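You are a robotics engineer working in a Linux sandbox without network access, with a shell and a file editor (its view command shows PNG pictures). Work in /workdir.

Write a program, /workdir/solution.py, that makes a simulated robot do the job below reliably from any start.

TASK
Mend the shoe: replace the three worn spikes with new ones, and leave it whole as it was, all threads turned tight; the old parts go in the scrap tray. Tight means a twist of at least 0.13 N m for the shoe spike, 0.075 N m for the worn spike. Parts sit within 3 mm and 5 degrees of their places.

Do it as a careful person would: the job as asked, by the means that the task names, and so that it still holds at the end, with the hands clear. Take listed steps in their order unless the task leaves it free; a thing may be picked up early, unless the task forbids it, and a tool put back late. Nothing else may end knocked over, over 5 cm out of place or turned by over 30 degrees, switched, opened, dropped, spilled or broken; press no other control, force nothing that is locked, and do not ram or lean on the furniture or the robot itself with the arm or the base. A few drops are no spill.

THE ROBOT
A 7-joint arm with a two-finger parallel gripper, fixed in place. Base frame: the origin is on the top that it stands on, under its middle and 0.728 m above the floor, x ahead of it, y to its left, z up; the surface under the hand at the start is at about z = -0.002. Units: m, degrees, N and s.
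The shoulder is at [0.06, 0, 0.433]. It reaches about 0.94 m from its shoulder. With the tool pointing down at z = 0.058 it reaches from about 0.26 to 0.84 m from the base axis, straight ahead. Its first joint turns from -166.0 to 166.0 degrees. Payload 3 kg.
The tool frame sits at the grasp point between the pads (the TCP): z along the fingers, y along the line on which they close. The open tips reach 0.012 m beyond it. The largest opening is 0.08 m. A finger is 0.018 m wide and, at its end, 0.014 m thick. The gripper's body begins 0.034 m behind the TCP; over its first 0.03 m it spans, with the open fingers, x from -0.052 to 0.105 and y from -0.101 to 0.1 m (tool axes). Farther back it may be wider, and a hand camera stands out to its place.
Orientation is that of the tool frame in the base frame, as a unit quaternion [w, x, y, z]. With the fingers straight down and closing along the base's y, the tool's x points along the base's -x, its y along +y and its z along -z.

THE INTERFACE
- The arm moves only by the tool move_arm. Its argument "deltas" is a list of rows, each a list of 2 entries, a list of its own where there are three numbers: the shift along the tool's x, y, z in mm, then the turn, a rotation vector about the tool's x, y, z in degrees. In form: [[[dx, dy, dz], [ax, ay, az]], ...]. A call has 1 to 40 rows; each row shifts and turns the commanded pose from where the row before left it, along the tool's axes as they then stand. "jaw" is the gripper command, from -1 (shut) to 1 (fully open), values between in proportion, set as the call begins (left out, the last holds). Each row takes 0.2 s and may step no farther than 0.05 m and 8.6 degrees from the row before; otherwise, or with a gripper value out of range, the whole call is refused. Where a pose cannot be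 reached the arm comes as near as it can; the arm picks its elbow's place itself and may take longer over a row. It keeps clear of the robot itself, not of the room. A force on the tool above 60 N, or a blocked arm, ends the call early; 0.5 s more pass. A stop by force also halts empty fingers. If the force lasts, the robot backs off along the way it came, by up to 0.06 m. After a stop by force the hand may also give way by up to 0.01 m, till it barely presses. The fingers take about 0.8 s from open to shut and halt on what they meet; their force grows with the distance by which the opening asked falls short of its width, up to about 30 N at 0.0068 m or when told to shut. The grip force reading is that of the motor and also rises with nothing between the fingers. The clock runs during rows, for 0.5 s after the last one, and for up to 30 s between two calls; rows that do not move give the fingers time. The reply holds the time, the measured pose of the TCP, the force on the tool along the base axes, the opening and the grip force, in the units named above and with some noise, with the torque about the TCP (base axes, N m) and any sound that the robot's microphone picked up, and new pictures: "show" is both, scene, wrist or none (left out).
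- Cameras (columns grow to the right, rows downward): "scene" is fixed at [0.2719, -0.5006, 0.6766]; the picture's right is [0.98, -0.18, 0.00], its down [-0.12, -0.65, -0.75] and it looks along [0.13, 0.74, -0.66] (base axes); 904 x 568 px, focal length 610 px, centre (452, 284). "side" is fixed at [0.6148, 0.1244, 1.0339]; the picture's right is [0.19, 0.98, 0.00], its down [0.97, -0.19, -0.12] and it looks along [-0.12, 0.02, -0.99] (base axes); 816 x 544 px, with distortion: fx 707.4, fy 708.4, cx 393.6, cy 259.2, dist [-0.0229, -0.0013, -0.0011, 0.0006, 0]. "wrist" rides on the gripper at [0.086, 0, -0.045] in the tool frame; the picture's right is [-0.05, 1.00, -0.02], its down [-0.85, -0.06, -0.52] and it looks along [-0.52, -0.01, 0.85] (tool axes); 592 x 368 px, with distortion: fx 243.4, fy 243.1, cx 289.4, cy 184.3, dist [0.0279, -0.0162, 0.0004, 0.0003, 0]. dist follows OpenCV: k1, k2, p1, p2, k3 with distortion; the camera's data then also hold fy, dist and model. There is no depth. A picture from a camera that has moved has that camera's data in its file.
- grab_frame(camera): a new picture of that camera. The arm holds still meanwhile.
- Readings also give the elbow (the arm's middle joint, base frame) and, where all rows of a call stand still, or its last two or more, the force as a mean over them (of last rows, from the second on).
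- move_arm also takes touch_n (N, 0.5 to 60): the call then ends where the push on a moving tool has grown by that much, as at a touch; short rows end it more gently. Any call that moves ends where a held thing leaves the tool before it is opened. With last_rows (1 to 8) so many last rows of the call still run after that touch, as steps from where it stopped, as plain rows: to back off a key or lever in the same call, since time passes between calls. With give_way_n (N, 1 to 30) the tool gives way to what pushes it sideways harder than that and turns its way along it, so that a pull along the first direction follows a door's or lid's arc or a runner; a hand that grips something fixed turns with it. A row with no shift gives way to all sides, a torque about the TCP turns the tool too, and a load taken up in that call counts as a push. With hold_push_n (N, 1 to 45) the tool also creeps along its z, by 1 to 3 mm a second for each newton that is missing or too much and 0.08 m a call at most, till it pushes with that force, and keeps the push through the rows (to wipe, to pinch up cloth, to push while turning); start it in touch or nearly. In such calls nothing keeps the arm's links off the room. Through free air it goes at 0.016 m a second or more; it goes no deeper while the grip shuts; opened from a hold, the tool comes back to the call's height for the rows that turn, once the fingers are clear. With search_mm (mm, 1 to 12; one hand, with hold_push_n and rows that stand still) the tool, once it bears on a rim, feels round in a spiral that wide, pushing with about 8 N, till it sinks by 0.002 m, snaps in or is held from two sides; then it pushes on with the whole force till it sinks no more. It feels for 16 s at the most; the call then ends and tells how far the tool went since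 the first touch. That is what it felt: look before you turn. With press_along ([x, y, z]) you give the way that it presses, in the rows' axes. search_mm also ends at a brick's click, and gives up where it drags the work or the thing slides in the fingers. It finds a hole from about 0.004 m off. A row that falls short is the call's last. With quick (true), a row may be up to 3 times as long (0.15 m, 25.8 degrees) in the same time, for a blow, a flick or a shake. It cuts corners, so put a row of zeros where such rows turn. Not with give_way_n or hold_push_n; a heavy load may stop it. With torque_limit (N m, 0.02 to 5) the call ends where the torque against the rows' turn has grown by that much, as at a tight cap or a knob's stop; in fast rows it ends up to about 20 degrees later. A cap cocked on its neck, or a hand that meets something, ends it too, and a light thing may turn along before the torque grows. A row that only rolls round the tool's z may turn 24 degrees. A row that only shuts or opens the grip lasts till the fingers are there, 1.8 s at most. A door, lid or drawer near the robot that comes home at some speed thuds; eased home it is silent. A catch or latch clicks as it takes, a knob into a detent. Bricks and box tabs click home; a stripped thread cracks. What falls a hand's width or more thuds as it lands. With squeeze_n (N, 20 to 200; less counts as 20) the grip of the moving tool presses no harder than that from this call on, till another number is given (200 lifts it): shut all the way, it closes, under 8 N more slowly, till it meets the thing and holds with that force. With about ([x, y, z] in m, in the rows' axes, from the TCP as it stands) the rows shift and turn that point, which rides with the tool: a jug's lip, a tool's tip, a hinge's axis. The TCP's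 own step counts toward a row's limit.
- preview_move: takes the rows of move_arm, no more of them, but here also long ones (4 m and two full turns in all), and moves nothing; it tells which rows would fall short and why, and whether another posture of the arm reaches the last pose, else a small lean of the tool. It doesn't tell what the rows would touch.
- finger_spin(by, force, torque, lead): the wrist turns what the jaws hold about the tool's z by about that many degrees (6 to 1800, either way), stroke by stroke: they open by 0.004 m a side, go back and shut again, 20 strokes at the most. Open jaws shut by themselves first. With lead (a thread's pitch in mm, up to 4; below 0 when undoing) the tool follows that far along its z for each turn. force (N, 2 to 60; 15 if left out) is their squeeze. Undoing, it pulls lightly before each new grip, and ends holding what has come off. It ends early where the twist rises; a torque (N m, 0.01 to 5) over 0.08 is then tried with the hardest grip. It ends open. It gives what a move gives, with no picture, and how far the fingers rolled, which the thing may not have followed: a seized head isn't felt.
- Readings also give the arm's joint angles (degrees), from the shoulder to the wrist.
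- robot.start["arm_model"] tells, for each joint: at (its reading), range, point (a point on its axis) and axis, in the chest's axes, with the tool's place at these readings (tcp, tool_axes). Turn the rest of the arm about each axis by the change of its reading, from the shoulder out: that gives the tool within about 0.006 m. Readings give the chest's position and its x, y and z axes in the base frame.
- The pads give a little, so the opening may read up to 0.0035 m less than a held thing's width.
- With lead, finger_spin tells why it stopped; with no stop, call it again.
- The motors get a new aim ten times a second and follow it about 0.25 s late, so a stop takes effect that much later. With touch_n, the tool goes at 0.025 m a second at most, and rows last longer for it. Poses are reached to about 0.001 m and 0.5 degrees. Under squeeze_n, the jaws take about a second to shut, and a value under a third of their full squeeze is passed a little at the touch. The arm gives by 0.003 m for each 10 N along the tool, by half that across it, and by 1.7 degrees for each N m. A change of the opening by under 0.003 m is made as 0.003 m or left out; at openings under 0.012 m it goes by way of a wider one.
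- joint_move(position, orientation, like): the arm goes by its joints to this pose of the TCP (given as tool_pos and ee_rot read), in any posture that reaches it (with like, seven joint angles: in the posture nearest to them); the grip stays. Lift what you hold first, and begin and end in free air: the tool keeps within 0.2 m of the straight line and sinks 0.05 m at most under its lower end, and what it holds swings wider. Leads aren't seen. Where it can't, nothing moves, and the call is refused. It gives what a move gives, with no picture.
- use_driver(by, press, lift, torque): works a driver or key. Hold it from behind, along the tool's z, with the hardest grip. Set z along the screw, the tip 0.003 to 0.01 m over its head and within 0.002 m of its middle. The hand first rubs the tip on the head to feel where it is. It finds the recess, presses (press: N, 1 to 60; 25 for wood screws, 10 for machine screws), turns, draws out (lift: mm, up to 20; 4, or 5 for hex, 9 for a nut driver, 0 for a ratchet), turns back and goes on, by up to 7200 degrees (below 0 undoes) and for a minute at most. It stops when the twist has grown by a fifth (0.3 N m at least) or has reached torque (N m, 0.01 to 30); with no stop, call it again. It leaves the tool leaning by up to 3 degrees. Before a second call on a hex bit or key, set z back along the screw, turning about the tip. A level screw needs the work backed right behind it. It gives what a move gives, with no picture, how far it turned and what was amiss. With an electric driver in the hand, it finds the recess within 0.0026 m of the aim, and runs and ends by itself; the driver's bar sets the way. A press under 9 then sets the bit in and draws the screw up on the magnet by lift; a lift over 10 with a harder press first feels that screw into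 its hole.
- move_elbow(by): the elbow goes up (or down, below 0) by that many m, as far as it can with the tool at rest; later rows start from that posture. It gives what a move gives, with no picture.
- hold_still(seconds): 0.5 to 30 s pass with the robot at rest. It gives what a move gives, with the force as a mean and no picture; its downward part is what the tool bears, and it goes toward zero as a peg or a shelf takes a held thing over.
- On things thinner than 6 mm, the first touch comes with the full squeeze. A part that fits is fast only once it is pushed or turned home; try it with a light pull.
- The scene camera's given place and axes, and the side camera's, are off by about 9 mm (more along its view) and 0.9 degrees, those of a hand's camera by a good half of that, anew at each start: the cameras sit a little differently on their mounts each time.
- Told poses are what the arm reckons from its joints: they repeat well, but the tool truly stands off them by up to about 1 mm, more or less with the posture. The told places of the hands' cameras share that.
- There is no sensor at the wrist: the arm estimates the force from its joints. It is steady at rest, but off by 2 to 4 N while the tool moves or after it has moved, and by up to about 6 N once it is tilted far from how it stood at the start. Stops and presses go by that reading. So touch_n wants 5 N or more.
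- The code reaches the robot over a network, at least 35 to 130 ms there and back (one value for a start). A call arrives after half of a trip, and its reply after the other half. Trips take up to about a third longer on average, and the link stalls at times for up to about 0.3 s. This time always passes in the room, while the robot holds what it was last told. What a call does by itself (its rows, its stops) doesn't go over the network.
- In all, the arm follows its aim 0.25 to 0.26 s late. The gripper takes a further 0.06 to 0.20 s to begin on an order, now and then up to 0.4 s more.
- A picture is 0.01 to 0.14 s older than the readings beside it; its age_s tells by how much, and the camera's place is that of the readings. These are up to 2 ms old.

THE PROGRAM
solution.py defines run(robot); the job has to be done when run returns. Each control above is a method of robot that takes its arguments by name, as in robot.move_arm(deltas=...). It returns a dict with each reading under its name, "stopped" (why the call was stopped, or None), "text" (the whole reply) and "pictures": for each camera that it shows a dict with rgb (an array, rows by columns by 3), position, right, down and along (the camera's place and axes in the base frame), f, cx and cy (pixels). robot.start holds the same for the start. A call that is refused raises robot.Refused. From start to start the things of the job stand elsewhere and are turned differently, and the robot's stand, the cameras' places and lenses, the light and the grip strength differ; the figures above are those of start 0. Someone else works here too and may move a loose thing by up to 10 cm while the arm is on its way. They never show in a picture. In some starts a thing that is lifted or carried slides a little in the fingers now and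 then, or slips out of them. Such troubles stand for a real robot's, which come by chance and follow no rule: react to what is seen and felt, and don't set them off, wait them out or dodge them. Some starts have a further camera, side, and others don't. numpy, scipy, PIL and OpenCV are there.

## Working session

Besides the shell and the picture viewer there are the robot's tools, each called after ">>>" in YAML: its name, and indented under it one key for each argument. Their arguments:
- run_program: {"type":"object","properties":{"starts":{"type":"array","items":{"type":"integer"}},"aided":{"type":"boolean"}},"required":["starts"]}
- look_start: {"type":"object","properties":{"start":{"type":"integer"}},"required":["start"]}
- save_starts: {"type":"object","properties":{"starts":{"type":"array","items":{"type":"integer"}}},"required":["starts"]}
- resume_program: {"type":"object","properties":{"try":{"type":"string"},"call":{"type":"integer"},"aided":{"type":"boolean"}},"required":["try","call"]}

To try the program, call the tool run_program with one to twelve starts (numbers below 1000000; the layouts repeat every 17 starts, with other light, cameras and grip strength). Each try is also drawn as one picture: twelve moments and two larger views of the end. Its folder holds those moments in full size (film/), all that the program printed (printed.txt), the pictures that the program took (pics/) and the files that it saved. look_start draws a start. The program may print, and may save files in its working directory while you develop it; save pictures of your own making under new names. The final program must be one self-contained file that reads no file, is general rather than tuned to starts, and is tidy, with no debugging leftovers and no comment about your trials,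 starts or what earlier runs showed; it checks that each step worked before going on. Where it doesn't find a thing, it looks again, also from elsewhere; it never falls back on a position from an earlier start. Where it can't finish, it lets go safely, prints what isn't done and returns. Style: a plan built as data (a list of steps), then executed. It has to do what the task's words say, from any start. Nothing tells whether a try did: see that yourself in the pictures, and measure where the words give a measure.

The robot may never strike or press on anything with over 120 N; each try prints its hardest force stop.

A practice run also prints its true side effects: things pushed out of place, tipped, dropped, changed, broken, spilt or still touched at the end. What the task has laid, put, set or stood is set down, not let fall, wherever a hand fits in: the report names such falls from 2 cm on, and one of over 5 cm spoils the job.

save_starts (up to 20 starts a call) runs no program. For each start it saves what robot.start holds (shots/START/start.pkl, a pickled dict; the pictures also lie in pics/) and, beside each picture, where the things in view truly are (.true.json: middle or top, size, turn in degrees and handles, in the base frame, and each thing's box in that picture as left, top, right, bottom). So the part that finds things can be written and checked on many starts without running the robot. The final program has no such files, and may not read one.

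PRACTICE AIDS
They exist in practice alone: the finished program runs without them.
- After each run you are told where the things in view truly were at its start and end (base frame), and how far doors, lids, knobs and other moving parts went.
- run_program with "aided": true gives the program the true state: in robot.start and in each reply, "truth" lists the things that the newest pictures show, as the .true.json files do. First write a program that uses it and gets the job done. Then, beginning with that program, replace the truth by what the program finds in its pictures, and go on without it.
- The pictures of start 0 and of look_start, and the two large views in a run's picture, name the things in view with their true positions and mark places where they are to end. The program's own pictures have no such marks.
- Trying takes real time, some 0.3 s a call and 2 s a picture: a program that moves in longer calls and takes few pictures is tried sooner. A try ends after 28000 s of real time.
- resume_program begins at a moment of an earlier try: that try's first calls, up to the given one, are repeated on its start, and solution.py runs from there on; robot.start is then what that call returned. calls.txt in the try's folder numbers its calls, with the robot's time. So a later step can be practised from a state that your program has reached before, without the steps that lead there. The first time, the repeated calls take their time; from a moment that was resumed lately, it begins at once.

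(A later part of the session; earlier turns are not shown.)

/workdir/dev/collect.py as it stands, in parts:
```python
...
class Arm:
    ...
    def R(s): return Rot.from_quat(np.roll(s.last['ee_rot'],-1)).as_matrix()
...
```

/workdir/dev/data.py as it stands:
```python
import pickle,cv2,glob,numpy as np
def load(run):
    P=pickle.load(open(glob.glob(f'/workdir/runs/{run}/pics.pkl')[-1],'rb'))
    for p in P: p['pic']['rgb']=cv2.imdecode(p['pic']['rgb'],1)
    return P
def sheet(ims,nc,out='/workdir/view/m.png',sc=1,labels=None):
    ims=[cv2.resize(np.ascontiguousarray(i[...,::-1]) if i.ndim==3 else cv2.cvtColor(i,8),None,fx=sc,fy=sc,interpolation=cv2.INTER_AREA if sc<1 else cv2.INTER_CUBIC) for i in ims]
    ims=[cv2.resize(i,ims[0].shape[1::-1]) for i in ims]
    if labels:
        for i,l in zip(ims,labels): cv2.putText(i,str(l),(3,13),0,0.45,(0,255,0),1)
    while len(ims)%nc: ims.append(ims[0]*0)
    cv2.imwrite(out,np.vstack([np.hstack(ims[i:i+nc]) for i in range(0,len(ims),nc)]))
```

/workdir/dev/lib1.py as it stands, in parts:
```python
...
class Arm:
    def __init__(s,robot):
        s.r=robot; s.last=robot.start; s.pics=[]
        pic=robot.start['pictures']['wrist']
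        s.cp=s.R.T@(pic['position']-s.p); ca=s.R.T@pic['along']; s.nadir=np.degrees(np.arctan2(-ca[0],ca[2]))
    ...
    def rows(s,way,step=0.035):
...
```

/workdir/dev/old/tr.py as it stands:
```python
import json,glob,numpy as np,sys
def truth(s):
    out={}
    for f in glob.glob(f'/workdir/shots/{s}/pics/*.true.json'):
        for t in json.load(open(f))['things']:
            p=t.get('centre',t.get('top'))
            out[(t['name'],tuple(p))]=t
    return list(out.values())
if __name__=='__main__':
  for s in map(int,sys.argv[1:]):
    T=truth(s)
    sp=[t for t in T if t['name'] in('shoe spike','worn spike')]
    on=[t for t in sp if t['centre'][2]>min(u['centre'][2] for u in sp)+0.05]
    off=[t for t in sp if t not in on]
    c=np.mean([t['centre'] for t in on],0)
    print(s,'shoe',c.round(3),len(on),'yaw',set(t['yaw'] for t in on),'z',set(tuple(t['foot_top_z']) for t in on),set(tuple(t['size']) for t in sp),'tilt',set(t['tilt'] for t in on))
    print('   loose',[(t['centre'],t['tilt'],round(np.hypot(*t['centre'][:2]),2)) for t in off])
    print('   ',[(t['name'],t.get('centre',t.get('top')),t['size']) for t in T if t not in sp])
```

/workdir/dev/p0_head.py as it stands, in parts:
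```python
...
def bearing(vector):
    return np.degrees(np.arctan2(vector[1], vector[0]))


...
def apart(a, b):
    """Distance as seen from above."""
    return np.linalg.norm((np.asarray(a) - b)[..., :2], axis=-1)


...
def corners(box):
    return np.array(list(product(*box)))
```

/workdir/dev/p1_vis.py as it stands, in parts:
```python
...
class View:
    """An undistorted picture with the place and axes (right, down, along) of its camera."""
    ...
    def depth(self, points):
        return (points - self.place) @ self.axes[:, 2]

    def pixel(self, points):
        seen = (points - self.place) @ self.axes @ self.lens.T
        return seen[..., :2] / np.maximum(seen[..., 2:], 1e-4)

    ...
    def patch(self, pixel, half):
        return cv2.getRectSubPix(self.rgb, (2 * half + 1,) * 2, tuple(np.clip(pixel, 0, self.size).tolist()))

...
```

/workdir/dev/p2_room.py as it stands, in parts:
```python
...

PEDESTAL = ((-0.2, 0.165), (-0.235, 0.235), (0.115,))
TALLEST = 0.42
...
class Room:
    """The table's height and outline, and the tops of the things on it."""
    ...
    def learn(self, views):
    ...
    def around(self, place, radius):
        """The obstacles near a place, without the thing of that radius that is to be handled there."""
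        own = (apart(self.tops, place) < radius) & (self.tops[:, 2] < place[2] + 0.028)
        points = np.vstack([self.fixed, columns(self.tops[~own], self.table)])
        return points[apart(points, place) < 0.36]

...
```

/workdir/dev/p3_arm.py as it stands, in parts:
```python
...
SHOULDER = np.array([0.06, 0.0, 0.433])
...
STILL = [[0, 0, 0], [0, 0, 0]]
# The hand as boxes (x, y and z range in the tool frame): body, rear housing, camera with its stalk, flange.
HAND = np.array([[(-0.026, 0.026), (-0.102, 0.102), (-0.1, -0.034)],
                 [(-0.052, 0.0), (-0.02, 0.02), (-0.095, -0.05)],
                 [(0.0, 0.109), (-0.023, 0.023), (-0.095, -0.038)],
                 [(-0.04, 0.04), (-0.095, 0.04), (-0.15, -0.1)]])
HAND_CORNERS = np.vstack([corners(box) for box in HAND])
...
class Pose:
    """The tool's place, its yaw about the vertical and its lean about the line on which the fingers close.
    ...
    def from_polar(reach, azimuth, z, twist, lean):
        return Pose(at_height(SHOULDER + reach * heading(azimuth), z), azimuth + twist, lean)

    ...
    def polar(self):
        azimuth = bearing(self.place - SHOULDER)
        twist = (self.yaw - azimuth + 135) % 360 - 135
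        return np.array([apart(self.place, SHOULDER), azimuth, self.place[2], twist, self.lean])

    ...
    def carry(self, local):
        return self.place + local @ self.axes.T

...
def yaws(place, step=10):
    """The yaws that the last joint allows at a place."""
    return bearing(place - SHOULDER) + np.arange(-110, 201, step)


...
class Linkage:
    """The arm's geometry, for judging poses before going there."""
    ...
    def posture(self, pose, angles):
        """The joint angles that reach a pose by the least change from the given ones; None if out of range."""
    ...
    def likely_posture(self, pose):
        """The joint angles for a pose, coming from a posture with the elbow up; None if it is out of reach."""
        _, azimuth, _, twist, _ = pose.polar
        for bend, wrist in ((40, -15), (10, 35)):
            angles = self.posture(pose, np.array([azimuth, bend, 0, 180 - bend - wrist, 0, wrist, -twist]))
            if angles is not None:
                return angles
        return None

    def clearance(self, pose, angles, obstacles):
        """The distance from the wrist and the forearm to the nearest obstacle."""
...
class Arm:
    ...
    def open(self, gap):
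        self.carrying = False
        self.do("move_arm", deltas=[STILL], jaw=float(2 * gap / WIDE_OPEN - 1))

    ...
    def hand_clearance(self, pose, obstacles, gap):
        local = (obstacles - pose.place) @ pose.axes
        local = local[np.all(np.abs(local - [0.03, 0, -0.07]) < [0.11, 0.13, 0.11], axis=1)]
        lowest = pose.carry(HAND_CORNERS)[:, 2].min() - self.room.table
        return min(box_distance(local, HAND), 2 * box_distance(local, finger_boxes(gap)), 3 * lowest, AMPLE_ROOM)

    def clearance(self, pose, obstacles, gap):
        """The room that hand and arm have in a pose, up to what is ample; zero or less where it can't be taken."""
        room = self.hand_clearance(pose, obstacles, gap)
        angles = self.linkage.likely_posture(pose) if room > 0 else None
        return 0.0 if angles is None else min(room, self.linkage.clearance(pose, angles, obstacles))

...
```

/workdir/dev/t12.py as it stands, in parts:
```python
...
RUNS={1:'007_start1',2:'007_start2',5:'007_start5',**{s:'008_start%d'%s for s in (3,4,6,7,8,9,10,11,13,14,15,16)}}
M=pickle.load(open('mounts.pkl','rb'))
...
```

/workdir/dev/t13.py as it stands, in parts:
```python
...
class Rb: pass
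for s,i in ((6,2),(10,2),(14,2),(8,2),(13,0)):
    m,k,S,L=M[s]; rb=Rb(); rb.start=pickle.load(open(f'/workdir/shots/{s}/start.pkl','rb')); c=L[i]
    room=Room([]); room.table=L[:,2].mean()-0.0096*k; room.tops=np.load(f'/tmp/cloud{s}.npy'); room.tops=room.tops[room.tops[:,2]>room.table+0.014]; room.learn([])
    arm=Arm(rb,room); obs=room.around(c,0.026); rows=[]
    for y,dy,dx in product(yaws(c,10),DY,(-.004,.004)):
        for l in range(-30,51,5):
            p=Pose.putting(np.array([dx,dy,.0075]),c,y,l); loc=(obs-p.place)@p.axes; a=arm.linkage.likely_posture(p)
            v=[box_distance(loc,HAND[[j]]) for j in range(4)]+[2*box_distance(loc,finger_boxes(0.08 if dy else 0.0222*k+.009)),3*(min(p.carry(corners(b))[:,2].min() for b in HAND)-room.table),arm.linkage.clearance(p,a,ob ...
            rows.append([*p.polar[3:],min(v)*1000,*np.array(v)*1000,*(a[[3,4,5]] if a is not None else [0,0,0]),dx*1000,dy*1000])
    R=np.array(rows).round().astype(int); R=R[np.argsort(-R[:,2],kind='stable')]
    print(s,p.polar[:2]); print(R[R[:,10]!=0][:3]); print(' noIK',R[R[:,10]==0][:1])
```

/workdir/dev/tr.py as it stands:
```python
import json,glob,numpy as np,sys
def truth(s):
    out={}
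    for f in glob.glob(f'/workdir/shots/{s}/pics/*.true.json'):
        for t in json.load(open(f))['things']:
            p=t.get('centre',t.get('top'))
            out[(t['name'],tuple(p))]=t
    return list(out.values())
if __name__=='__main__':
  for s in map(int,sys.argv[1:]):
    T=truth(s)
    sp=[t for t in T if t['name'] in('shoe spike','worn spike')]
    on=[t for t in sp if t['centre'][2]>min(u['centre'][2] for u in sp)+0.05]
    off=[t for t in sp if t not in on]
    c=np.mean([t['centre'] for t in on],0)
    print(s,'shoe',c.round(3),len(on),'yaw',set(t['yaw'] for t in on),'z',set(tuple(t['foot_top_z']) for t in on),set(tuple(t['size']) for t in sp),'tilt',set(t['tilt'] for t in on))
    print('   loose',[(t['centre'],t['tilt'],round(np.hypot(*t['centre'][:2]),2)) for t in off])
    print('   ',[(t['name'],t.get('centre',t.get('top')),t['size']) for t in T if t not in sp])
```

```bash
cd /workdir/dev && cat > t15.py <<'E'
from p3_arm import *
st=pickle.load(open('/workdir/shots/10/start.pkl','rb')); K=Linkage(st); print(K.limits.tolist())
lim=K.limits.copy(); K.limits=lim*0+[-999,999]
for r,tw,l in ((.293,0,-20),(.293,0,0),(.293,180,0),(.313,165,10),(.293,-45,-20),(.80,180,-10)):
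    p=Pose.from_polar(r,45,0.015,tw,l); q=K.likely_posture(p); print(r,tw,l,None if q is None else q.round())
E
python t15.py
```

```text
[[-164.0, 164.0], [-99.0, 99.0], [-164.0, 164.0], [6.0, 174.0], [-164.0, 164.0], [-33.0, 179.0], [-209.0, 119.0]]
0.293 0 -20 [ 45.  58.  -0. 160.  -0. -58.  -0.]
0.293 0 0 [ 45.  43.  -0. 160.  -0. -23.  -0.]
0.293 180 0 [  45.   43.   -0.  160.    0.  -22. -180.]
0.313 165 10 [  50.   48.   -2.  159.    3.  -36. -164.]
0.293 -45 -20 [ 71.  54.  -7. 160.  19. -43.  52.]
0.8 180 -10 None
```

```bash
cd /workdir/dev && cat lib1.py > ../solution.py && cat >> ../solution.py <<'E'
def run(robot):
    a=Arm(robot); f=open('log.txt','w')
    for name,p0,d,yaw in (('side cam',[0.06,-0.42,0.02],[0,1,0],-90),('side body',[0.06,-0.42,0.02],[0,1,0],0),('side body2',[0.06,-0.42,0.02],[0,1,0],-180),('side box',[0.06,-0.36,0.02],[0,1,0],90),('front cam',[0.36,-0.2,0.02],[-1,0,0],0),('top',[0.13,-0.40,0.08],[0,1,0],0)):
        p0=np.array(p0); d=np.array(d); lo,hi=0,0.16; txt=''
        for i in range(7):
            m=(lo+hi)/2; rows=a.rows([(np.r_[p0[:2],0.3],yaw,0),(p0,yaw,0),(p0+m*d,yaw,0)],step=0.05)
            r=robot.preview_move(deltas=rows)
            if 'would fall short' in r: hi=m; txt=r['would fall short']
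            else: lo=m
        print(name,(p0+lo*d).round(3),txt,file=f)
    f.close()
E
python - <<'E'
from t12 import *
ims=[]
for s,i in ((6,2),(14,2),(10,2),(8,2),(13,0),(16,0)):
    v=View(pickle.load(open(f'/workdir/shots/{s}/start.pkl','rb'))['pictures']['scene']); c=M[s][3][i]; c=(c+M[s][2].mean(0))/2
    ims.append(v.patch(v.pixel(c),int(v.f*0.2/v.depth(c))).astype(np.uint8))
ims[0]=cv2.resize(ims[0],(500,500),interpolation=cv2.INTER_CUBIC)
sheet(ims,3)
E
```

```text
(no output)
```

>>> run_program:
  starts: [0]
  aided: true

```text
start 0: the program ran to its end; ended at 4 s after 42 calls; force stops 0; side effects: none; picture: runs/010_start0/film.png
truly, at the start (base frame, m): shoe spike middle [0.456, 0.077, 0.126], turned -140.0 degrees; shoe spike middle [0.403, -0.151, 0.004], turned 35.0 degrees; shoe spike middle [0.503, 0.085, 0.126], turned -140.0 degrees; shoe spike middle [0.507, 0.15, 0.126], turned -140.0 degrees; shoe spike middle [0.536, 0.115, 0.126], turned -140.0 degrees; shoe spike middle [0.329, 0.197, 0.004], turned -67.0 degrees; shoe spike middle [0.339, 0.119, 0.004], turned -105.0 degrees; worn spike middle [0.593, 0.22, 0.126], turned -140.0 degrees; worn spike middle [0.471, 0.123, 0.126], turned -140.0 degrees; worn spike middle [0.621, 0.187, 0.126], turned -140.0 degrees; spike scrap top [0.669, 0.345, 0.001], turned -130.0 degrees; spike block middle [0.379, -0.016, 0.004], turned -84.0 degrees
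truly, at the end (base frame, m): shoe spike middle [0.456, 0.077, 0.126], turned -140.0 degrees; shoe spike middle [0.403, -0.151, 0.004], turned 35.0 degrees; shoe spike middle [0.503, 0.085, 0.126], turned -140.0 degrees; shoe spike middle [0.507, 0.15, 0.126], turned -140.0 degrees; shoe spike middle [0.536, 0.115, 0.126], turned -140.0 degrees; shoe spike middle [0.329, 0.197, 0.004], turned -67.0 degrees; shoe spike middle [0.339, 0.119, 0.004], turned -105.0 degrees; worn spike middle [0.593, 0.22, 0.126], turned -140.0 degrees; worn spike middle [0.471, 0.123, 0.126], turned -140.0 degrees; worn spike middle [0.621, 0.187, 0.126], turned -140.0 degrees; spike scrap top [0.669, 0.345, 0.001], turned -130.0 degrees; spike block middle [0.379, -0.016, 0.004], turned -84.0 degrees
```

```bash
cd /workdir && cat $(ls -d runs/* | tail -1)/log.txt
```

```text
side cam [ 0.06  -0.261  0.02 ] 
side body [ 0.06  -0.261  0.02 ] 
side body2 [ 0.06  -0.261  0.02 ] 
side box [ 0.06  -0.201  0.02 ] 
front cam [ 0.201 -0.2    0.02 ] 
top [ 0.13  -0.241  0.08 ] 
```

View /workdir/view/m.png

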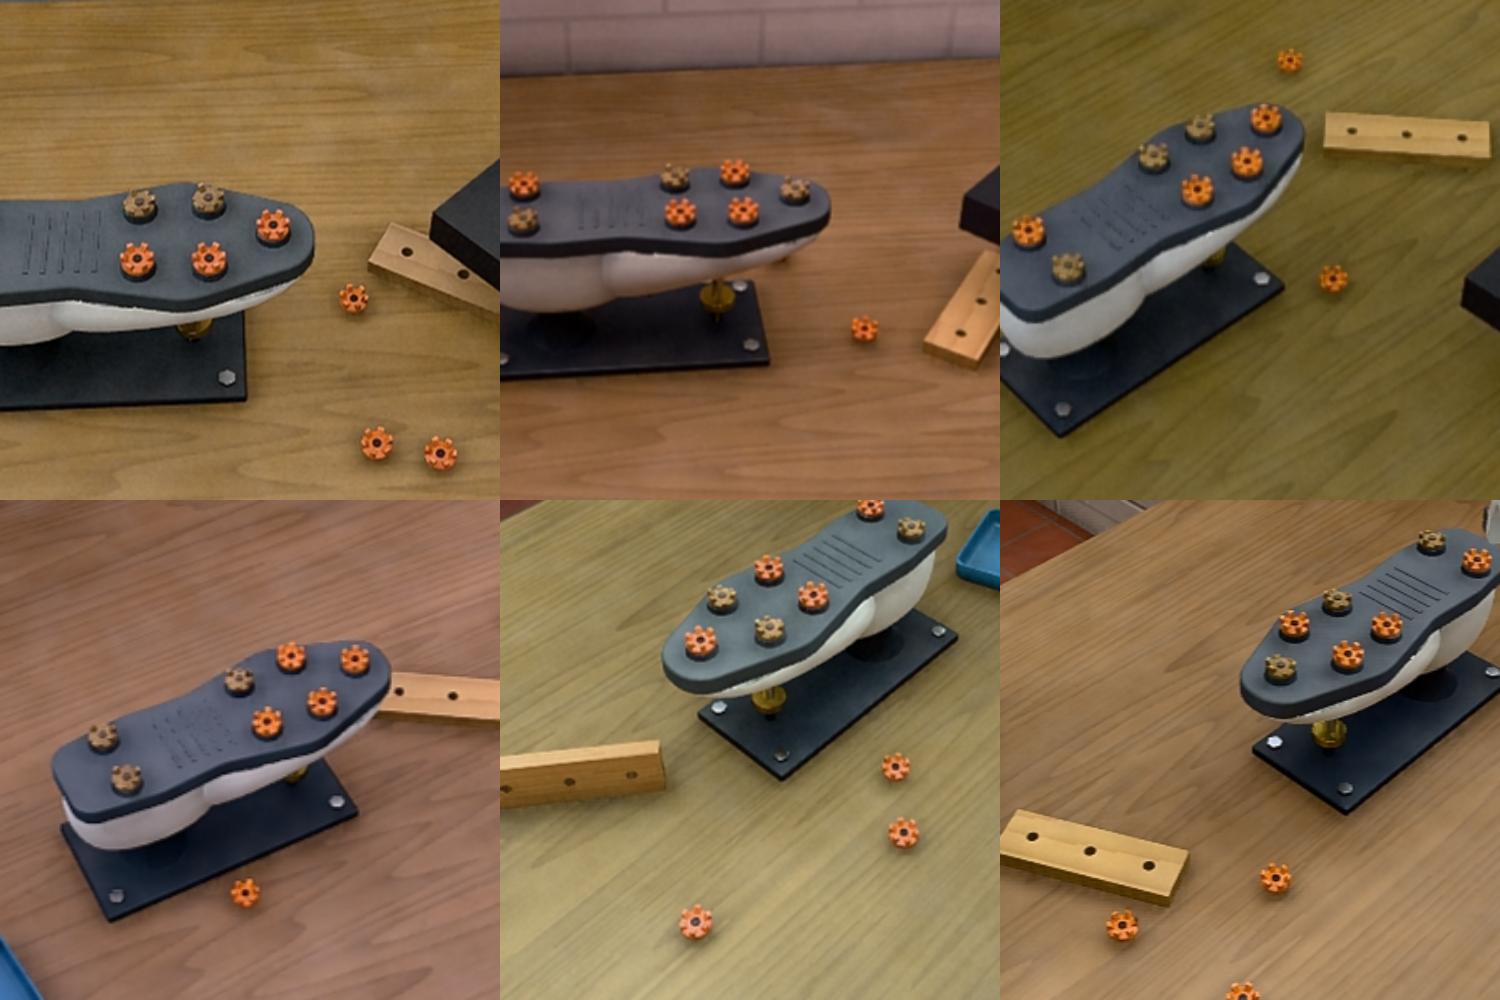

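```bash
cd /workdir && grep -h -i -E "block|itself|body|near" runs/008_start{3,15}/printed.txt | grep -v THINGS | cut -c1-330 | head -8; grep -h TRAY runs/008_start{3,15}/printed.txt | sort -u; cd dev; python -c "
from t12 import *
for s in (3,15):
  for p in load(RUNS[s]):
    if p.get('what')=='tray': R=Rotation.from_quat(np.roll(p['last']['ee_rot'],-1)).as_matrix(); print(s,p['last']['tool_pos'],round(bearing(R[:,1])-90),p['last']['joint angles'])
"
```

```text
   156.5 move_arm {'touch_n': 8} [0.1452, 0.3173, 0.0581] 0.021 ["out of reach, approached as far as the arm can: row 1 (row 1: the arm would meet the robot's body; short by 0.028 m and 0.0 degrees)"]
   240.6 move_arm {'touch_n': 8} [0.1721, 0.314, 0.0567] 0.021 ["out of reach, approached as far as the arm can: row 1 (row 1: the arm would meet the robot's body; short by 0.027 m and 0.0 degrees)"]
   247.1 move_arm {'touch_n': 6} [0.1733, 0.3156, 0.028] 0.021 ['stops so far: 1', "stopped in row 18: the arm was blocked (arm near the robot's body); the commanded pose is now the measured one"]
   147.8 move_arm {} [0.3056, 0.1263, 0.2194] 0.0197 ["out of reach, approached as far as the arm can: row 10 (row 10: the arm would meet the robot's body; short by 0.01 m and 4.0 degrees)"]
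   229.8 move_arm {} [0.313, 0.1265, 0.2196] 0.0196 ["out of reach, approached as far as the arm can: row 10 (row 10: the arm would meet the robot's body; short by 0.008 m and 4.0 degrees)"]
   312.8 move_arm {} [0.3018, 0.1335, 0.2195] 0.0196 ["out of reach, approached as far as the arm can: row 13 (row 13: the arm would meet the robot's body; short by 0.008 m and 4.0 degrees)"]
   preview [6.300e-01 2.763e+01 2.000e-02 1.751e+02 0.000e+00] uld fall short: row 4 (row 4: the arm would meet the robot's body; short by 0.017 m and 0.0 degrees; another posture of the arm reaches the last pose)
   preview [3.500e-01 1.700e+01 2.000e-02 5.989e+01 0.000e+00] uld fall short: row 4 (row 4: the arm would meet the robot's body; short by 0.017 m and 0.0 degrees; another posture of the arm reaches the last pose)
TRAY [0.172 0.314 0.   ]
TRAY [0.279 0.106 0.001]
TRAY [0.28  0.105 0.001]
TRAY [0.28  0.106 0.001]
3 [0.145, 0.3172, 0.0581] -7 [81.2, 33.1, -14.2, 156.8, -40.5, -11.6, 116.2]
3 [0.1724, 0.3148, 0.0603] -7 [75.2, 32.9, -14.1, 155.6, -45.2, -11.2, 114.9]
3 [0.2001, 0.3099, 0.0591] -7 [-56.9, -42.7, 143.0, 147.2, 97.4, 24.3, 2.8]
15 [0.3056, 0.1263, 0.2194] 82 [-21.6, -32.4, 68.4, 173.7, 59.8, 35.0, -92.8]
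15 [0.313, 0.1265, 0.2196] 73 [-25.7, -33.8, 71.6, 172.3, 61.9, 36.6, -87.2]
15 [0.3018, 0.1335, 0.2195] 59 [-19.4, -31.8, 67.5, 173.8, 58.8, 34.5, -67.7]
```

```bash
cd /workdir/dev && python - <<'E'
s=open('p2_room.py').read()
s=s.replace("((-0.2, 0.165), (-0.235, 0.235), (0.115,))","(-0.2, 0.15), (-0.22, 0.22), (0.102,)")
open('p2_room.py','w').write(s)
s=open('p3_arm.py').read()
s=s.replace("""                 [(0.0, 0.109), (-0.023, 0.023), (-0.095, -0.038)],
""","""                 [(0.07, 0.108), (-0.018, 0.018), (-0.075, -0.038)],
                 [(0.0, 0.07), (-0.01, 0.01), (-0.095, -0.06)],
""").replace("camera with its stalk","camera, its stalk")
s=s.replace("""        for bend, wrist in ((40, -15), (10, 35)):
            angles = self.posture(pose, np.array([azimuth, bend, 0, 180 - bend - wrist, 0, wrist, -twist]))
""","""        for upper, lower, roll, wrist in ((40, 155, 0, -15), (10, 135, 0, 35), (40, 150, 120, 30), (40, 150, -120, 30)):
            last = (135 - twist - roll - 360) % 360 - 135 if 0 else (225 - twist - roll) % 360 - 225
            angles = self.posture(pose, np.array([azimuth, upper, 0, lower, roll, wrist, last]))
""").replace("(135 - twist - roll - 360) % 360 - 135 if 0 else ","")
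open('p3_arm.py','w').write(s)
s=open('t13.py').read()
s=s.replace("for j in range(4)","for j in (0,1,2,4)").replace("yaws(c,10)","range(0,360,10)").replace(",(8,2),(13,0))",")").replace("[:3]); print","[:6]); print")
open('t13.py','w').write(s)
E
(python t13.py '[0]' > /tmp/a & python t13.py '[-.026,.026]' > /tmp/b; wait); cat /tmp/a /tmp/b
```

```text
6 [ 0.2931 64.2729]
[[-67 -25   0   0  20  26   0   9  12   2 158  31 -29  -4   0]
 [-67 -20   0   0  20  26   0  13  43  16 159  24 -30  -4   0]
 [-67 -15   0   0  20  26   0  13  75  20 159  17 -30  -4   0]
 [-67 -10   0   0  20  26   0  13 106  16 160  10 -29  -4   0]
 [-67  -5   0   0  20  26   0  10 137  11 160   5 -27  -4   0]
 [-67   0   0   0  20  26   0   7 154   6 159   0 -24  -4   0]]
 noIK [[-16 -25   0   0  10   0   0  51  12 999   0   0   0  -4   0]]
10 [ 0.3056 43.8738]
[[ -15  -20    8   23    8    8   32   46   51   47  147 -160   28    4    0]
 [   5  -15    7   12    7   26   15   41   74   38  145  162   21   -4    0]
 [  15  -20    5    5   10   42   15   31   43   42  148  161   29   -4    0]
 [ -15  -10    4   22    4    7   20   63  106   33  141  160   13   -4    0]
 [  15  -25    4    4    7   43   16   23   21   46  150  163   35    4    0]
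 [ 216   45    4    4   51    4    5   18   33   56  154  140   62    4    0]]
 noIK [[ -5 -25  12  21  12  13  28  36  21 999   0   0   0   4   0]]
14 [ 0.3306 68.8903]
[[  80   35    4    4   27    4   34    5   87   40  146   25   12   -4    0]
 [  79   40    3    7   25    4   44    3   68   37  144   25   18   -4    0]
 [  79   25    3    3   33    5   21    4  103   43  149   22    1    4    0]
 [-101  -25    3    3    8   36   22    4   10   43  149   22    1   -4    0]
 [  69   45    2    2   32   10   37    2   49   62  139   18   30   -4    0]
 [  69   50    1    2   31   10   46    1   29   62  137   16   35   -4    0]]
 noIK [[190  25   1   1  10   5   7   9 113 999   0   0   0  -4   0]]
6 [ 0.2681 62.7667]
[[ 19 -10   2   2   6   5   5  61 106  26 143 151  16  -4  26]
 [ 19 -15   1   1   5   7   4  58  81  24 144 155  21   4  26]
 [-69 -25   0   0   0  52   0   0  12   0 155  30 -24  -4 -26]
 [-69 -20   0   0   0  52   0   0  43  14 156  23 -25  -4 -26]
 [-69 -15   0   0   0  52   0   0  75   6 156  17 -25  -4 -26]
 [-67  45   0   0   0   5   0   0  50   6 141 -18  29  -4 -26]]
 noIK [[-11 -25   0   0  10   0   0  51  12 999   0   0   0  -4  26]]
10 [ 0.285  40.7906]
[[ -20  -20    9   25    9    9   34   51   51   48  149 -158   29    4   26]
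 [ -31  -15    5   20    7    5   23   49   81   41  146 -150   22    4   26]
 [ -21  -10    5   25    5    8   21   68  106   32  142  162   13   -4   26]
 [   0  -10    5    8   14    9    5   39  106   39  142  157   15   -4  -26]
 [ -59  -20    5    9    5   23   22   24   43   15  156   22  -31   -4  -26]
 [ -42   -5    4   13    5    4   10   56  136   29  162    4  -31   -4   26]]
 noIK [[-10 -20  13  30  13  13  40  61  43 999   0   0   0  -4  26]]
14 [ 0.3051 67.9495]
[[ 165   15   13   13   26   16   20   18  125   38  140 -153   18    4   26]
 [ 165   20   13   17   21   16   13   14  115   26  143 -158   25    4   26]
 [ -73  -25   10   14   10   18   21   20   10   21  150   28  -15   -4  -26]
 [ 165   25   10   14   22   16   10   22  113   22  145 -161   31   -4   26]
 [ 165   20    9    9   26   16   19   22  123   33  142 -157   24   -4   26]
 [ 165   10    9    9   31   17   11   22  135   36  136  154    9    4   26]]
 noIK [[175  20   7   9  11  24   9   7 115 999   0   0   0   4  26]]
```

```bash
cd /workdir/dev && cat > t16.py <<'E'
from t12 import *
import sys
DEV['file']=open('/dev/null','w')
class Rb: pass
@dataclass(frozen=True,eq=False)
class P2(Pose):
    roll: float=0
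    @property
    def axes(s): return Pose(s.place,s.yaw,s.lean).axes@cv2.Rodrigues(np.radians([s.roll,0,0.]))[0]
rng=np.random.default_rng(0); UNDER=int(sys.argv[1])
for s,i in ((6,2),(10,2),(14,2)):
    m,k,S,L=M[s]; rb=Rb(); rb.start=pickle.load(open(f'/workdir/shots/{s}/start.pkl','rb')); c=L[i]
    room=Room([]); room.table=L[:,2].mean()-0.0096*k; room.tops=np.load(f'/tmp/cloud{s}.npy'); room.tops=room.tops[room.tops[:,2]>room.table+0.014]; room.learn([])
    arm=Arm(rb,room); obs=room.around(c,0.026); obs=obs[apart(obs,c)<0.25]; K=arm.linkage
    if UNDER:
        ax=np.linalg.svd(S[:,:2]-S[:,:2].mean(0))[2]; uv=(obs[:,:2]-S[:,:2].mean(0))@ax.T; su=(S[:,:2]-S[:,:2].mean(0))@ax[0]
        if np.median(su)<0: uv=-uv; su=-su
        obs=obs[~((abs(uv[:,1])<0.05)&(uv[:,0]<su.max()+0.04)&(uv[:,0]>0)&((abs(uv[:,1])>0.015)|(uv[:,0]>su.max()-0.01))&(obs[:,2]<S[0,2]-0.055*k)&(obs[:,2]>room.table+0.02))]
    def ev(x,dy,flip):
        y,l,r,dx=x; p=P2(c,y,l,r); p=P2(c-p.axes@[dx,dy,.0075],y,l,r); gap=0.08 if dy else .0222*k+.009
        low=p.carry(corners([(-.009,.009),(-gap/2-.012,gap/2+.012),(0.012,)]))[:,2].min()-room.table
        tip=p.carry(np.array([[-.006,np.sign(dy)*gap/2,.012],[.006,np.sign(dy)*gap/2,.012]]))[:,2].min()-room.table
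        up=max(0,0.001-low); p=P2(p.place+up*UP,y,l,r)
        if tip+up>0.010: return -1
        h=arm.hand_clearance(p,obs,gap)
        if h<=0: return 0
        az,tw=p.polar[[1,3]]; best=0
        for u,lo,ro,w in ((40,155,0,-15),(10,135,0,35),(40,150,120,30),(40,150,-120,30))[:4 if flip else 2]:
            a=K.posture(p,np.array([az,u,0,lo,ro,w,(225-tw-ro)%360-225]))
            if a is not None: best=max(best,min(h,K.clearance(p,a,obs)))
        return best
    for name,DY,RM in (('grasp',[0],0),('grasp+roll',[0],22),('rake',[-.026,.026],0),('rake+roll',[-.026,.026],10)):
      out=[]
      for flip in(0,1):
        lim=np.array([[-999,-30,-RM,-.005],[999,52,RM,.005]])
        X=[(np.array([rng.uniform(0,360),*rng.uniform(*lim[:,1:])]),rng.choice(DY)) for _ in range(3000)]
        R=sorted([(ev(x,dy,flip),n) for n,(x,dy) in enumerate(X)])[-5:]; B=[]
        for v,n in R:
            x,dy=X[n]
            for _ in range(150):
                x2=np.clip(x+rng.normal(size=4)*[4,3,3,.002],*lim); v2=ev(x2,dy,flip)
                if v2>v: v,x=v2,x2
            B.append((round(v*1000,1),round((x[0]-bearing(c-SHOULDER)+135)%360-135),*x[1:3].round().tolist(),float(dy)))
        out.append(max(B))
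      print(s,name,[[float(u) for u in o] for o in out],flush=True)
E
(OMP_NUM_THREADS=1 python t16.py 0 > /tmp/a & OMP_NUM_THREADS=1 python t16.py 1 > /tmp/b; wait); cat /tmp/a; echo under; cat /tmp/b
```

```text
6 grasp [[0.0, 198.0, 10.0, 0.0, 0.0], [0.0, 78.0, -6.0, 0.0, 0.0]]
6 grasp+roll [[3.1, 16.0, -10.0, -15.0, 0.0], [4.6, 16.0, -8.0, -17.0, 0.0]]
6 rake [[0.0, 218.0, 14.0, 0.0, -0.026], [4.4, 13.0, -10.0, 0.0, 0.026]]
6 rake+roll [[0.0, 120.0, 50.0, -4.0, 0.026], [5.3, 7.0, -14.0, -4.0, 0.026]]
10 grasp [[5.2, -61.0, -24.0, 0.0, 0.0], [8.9, 7.0, -16.0, 0.0, 0.0]]
10 grasp+roll [[8.4, -57.0, -25.0, 8.0, 0.0], [13.2, -11.0, -25.0, -16.0, 0.0]]
10 rake [[11.3, -52.0, -24.0, 0.0, -0.026], [12.4, -51.0, -25.0, 0.0, -0.026]]
10 rake+roll [[5.0, -35.0, -7.0, 6.0, 0.026], [12.9, 5.0, -16.0, -10.0, -0.026]]
14 grasp [[5.3, 78.0, 27.0, 0.0, 0.0], [5.2, 79.0, 26.0, 0.0, 0.0]]
14 grasp+roll [[12.3, 175.0, 12.0, -18.0, 0.0], [12.2, 177.0, 17.0, -17.0, 0.0]]
14 rake [[11.6, -68.0, -25.0, 0.0, -0.026], [15.7, 169.0, 18.0, 0.0, 0.026]]
14 rake+roll [[12.9, -63.0, -26.0, 5.0, -0.026], [19.2, 168.0, 19.0, -5.0, 0.026]]
under
6 grasp [[6.0, -91.0, 52.0, 0.0, 0.0], [5.9, -91.0, 52.0, 0.0, 0.0]]
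6 grasp+roll [[6.6, -81.0, 49.0, -12.0, 0.0], [6.7, -86.0, 52.0, -6.0, 0.0]]
6 rake [[5.1, -74.0, 52.0, 0.0, 0.026], [5.5, 15.0, -11.0, 0.0, 0.026]]
6 rake+roll [[6.2, 170.0, 1.0, 3.0, -0.026], [6.5, 13.0, -7.0, -3.0, 0.026]]
10 grasp [[14.5, -127.0, 47.0, 0.0, 0.0], [14.4, -127.0, 46.0, 0.0, 0.0]]
10 grasp+roll [[19.1, -126.0, 51.0, -5.0, 0.0], [18.7, -127.0, 51.0, -5.0, 0.0]]
10 rake [[14.3, -53.0, -22.0, 0.0, -0.026], [17.0, -53.0, -24.0, 0.0, -0.026]]
10 rake+roll [[8.9, -112.0, 52.0, -4.0, 0.026], [13.8, -52.0, -24.0, -1.0, -0.026]]
14 grasp [[6.9, 75.0, 25.0, 0.0, 0.0], [7.3, 193.0, 19.0, 0.0, 0.0]]
14 grasp+roll [[12.6, 174.0, 13.0, -18.0, 0.0], [12.8, 175.0, 13.0, -18.0, 0.0]]
14 rake [[11.6, -68.0, -25.0, 0.0, -0.026], [18.1, 172.0, 16.0, 0.0, 0.026]]
14 rake+roll [[13.0, -26.0, -10.0, 5.0, -0.026], [20.8, 169.0, 18.0, -5.0, 0.026]]
```

>>> save_starts:
  starts: [23,31,1706]

```text
shots/23: start.pkl, pics/000_scene.true.json, pics/000_wrist.true.json, pics/000_side.true.json
shots/31: start.pkl, pics/000_scene.true.json, pics/000_wrist.true.json, pics/000_side.true.json
shots/1706: start.pkl, pics/000_scene.true.json, pics/000_wrist.true.json, pics/000_side.true.json
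```

```bash
cd /workdir/dev && python tr.py 6 23 1706 14 31 | grep -v "^    \[" | cut -c1-200; ls ../shots/{23,31,1706}/pics | grep png
```

```text
6 shoe [0.27  0.421 0.141] 7 yaw {-131.0} z {(0.133, 0.148)} {(0.024, 0.024, 0.015)} tilt {0}
   loose [([0.073, 0.351, 0.0], 0, np.float64(0.36)), ([0.034, 0.323, 0.0], 0, np.float64(0.32)), ([0.179, 0.266, 0.0], 0, np.float64(0.32))]
23 shoe [0.27  0.421 0.141] 7 yaw {-131.0} z {(0.133, 0.148)} {(0.024, 0.024, 0.015)} tilt {0}
   loose [([0.073, 0.351, 0.0], 0, np.float64(0.36)), ([0.034, 0.323, 0.0], 0, np.float64(0.32)), ([0.179, 0.266, 0.0], 0, np.float64(0.32))]
1706 shoe [0.27  0.421 0.141] 7 yaw {-131.0} z {(0.133, 0.148)} {(0.024, 0.024, 0.015)} tilt {0}
   loose [([0.073, 0.351, 0.0], 0, np.float64(0.36)), ([0.034, 0.323, 0.0], 0, np.float64(0.32)), ([0.179, 0.266, 0.0], 0, np.float64(0.32))]
14 shoe [0.297 0.408 0.132] 7 yaw {-134.0} z {(0.126, 0.139)} {(0.022, 0.022, 0.014)} tilt {0}
   loose [([0.243, 0.699, 0.004], 0, np.float64(0.74)), ([0.171, 0.309, 0.004], 0, np.float64(0.35)), ([0.289, 0.272, 0.004], 0, np.float64(0.4))]
31 shoe [0.297 0.408 0.132] 7 yaw {-134.0} z {(0.126, 0.139)} {(0.022, 0.022, 0.014)} tilt {0}
   loose [([0.243, 0.699, 0.004], 0, np.float64(0.74)), ([0.171, 0.309, 0.004], 0, np.float64(0.35)), ([0.289, 0.272, 0.004], 0, np.float64(0.4))]
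000_scene.png
000_side.png
000_wrist.png
000_scene.png
000_side.png
000_wrist.png
000_scene.png
000_side.png
000_wrist.png
```

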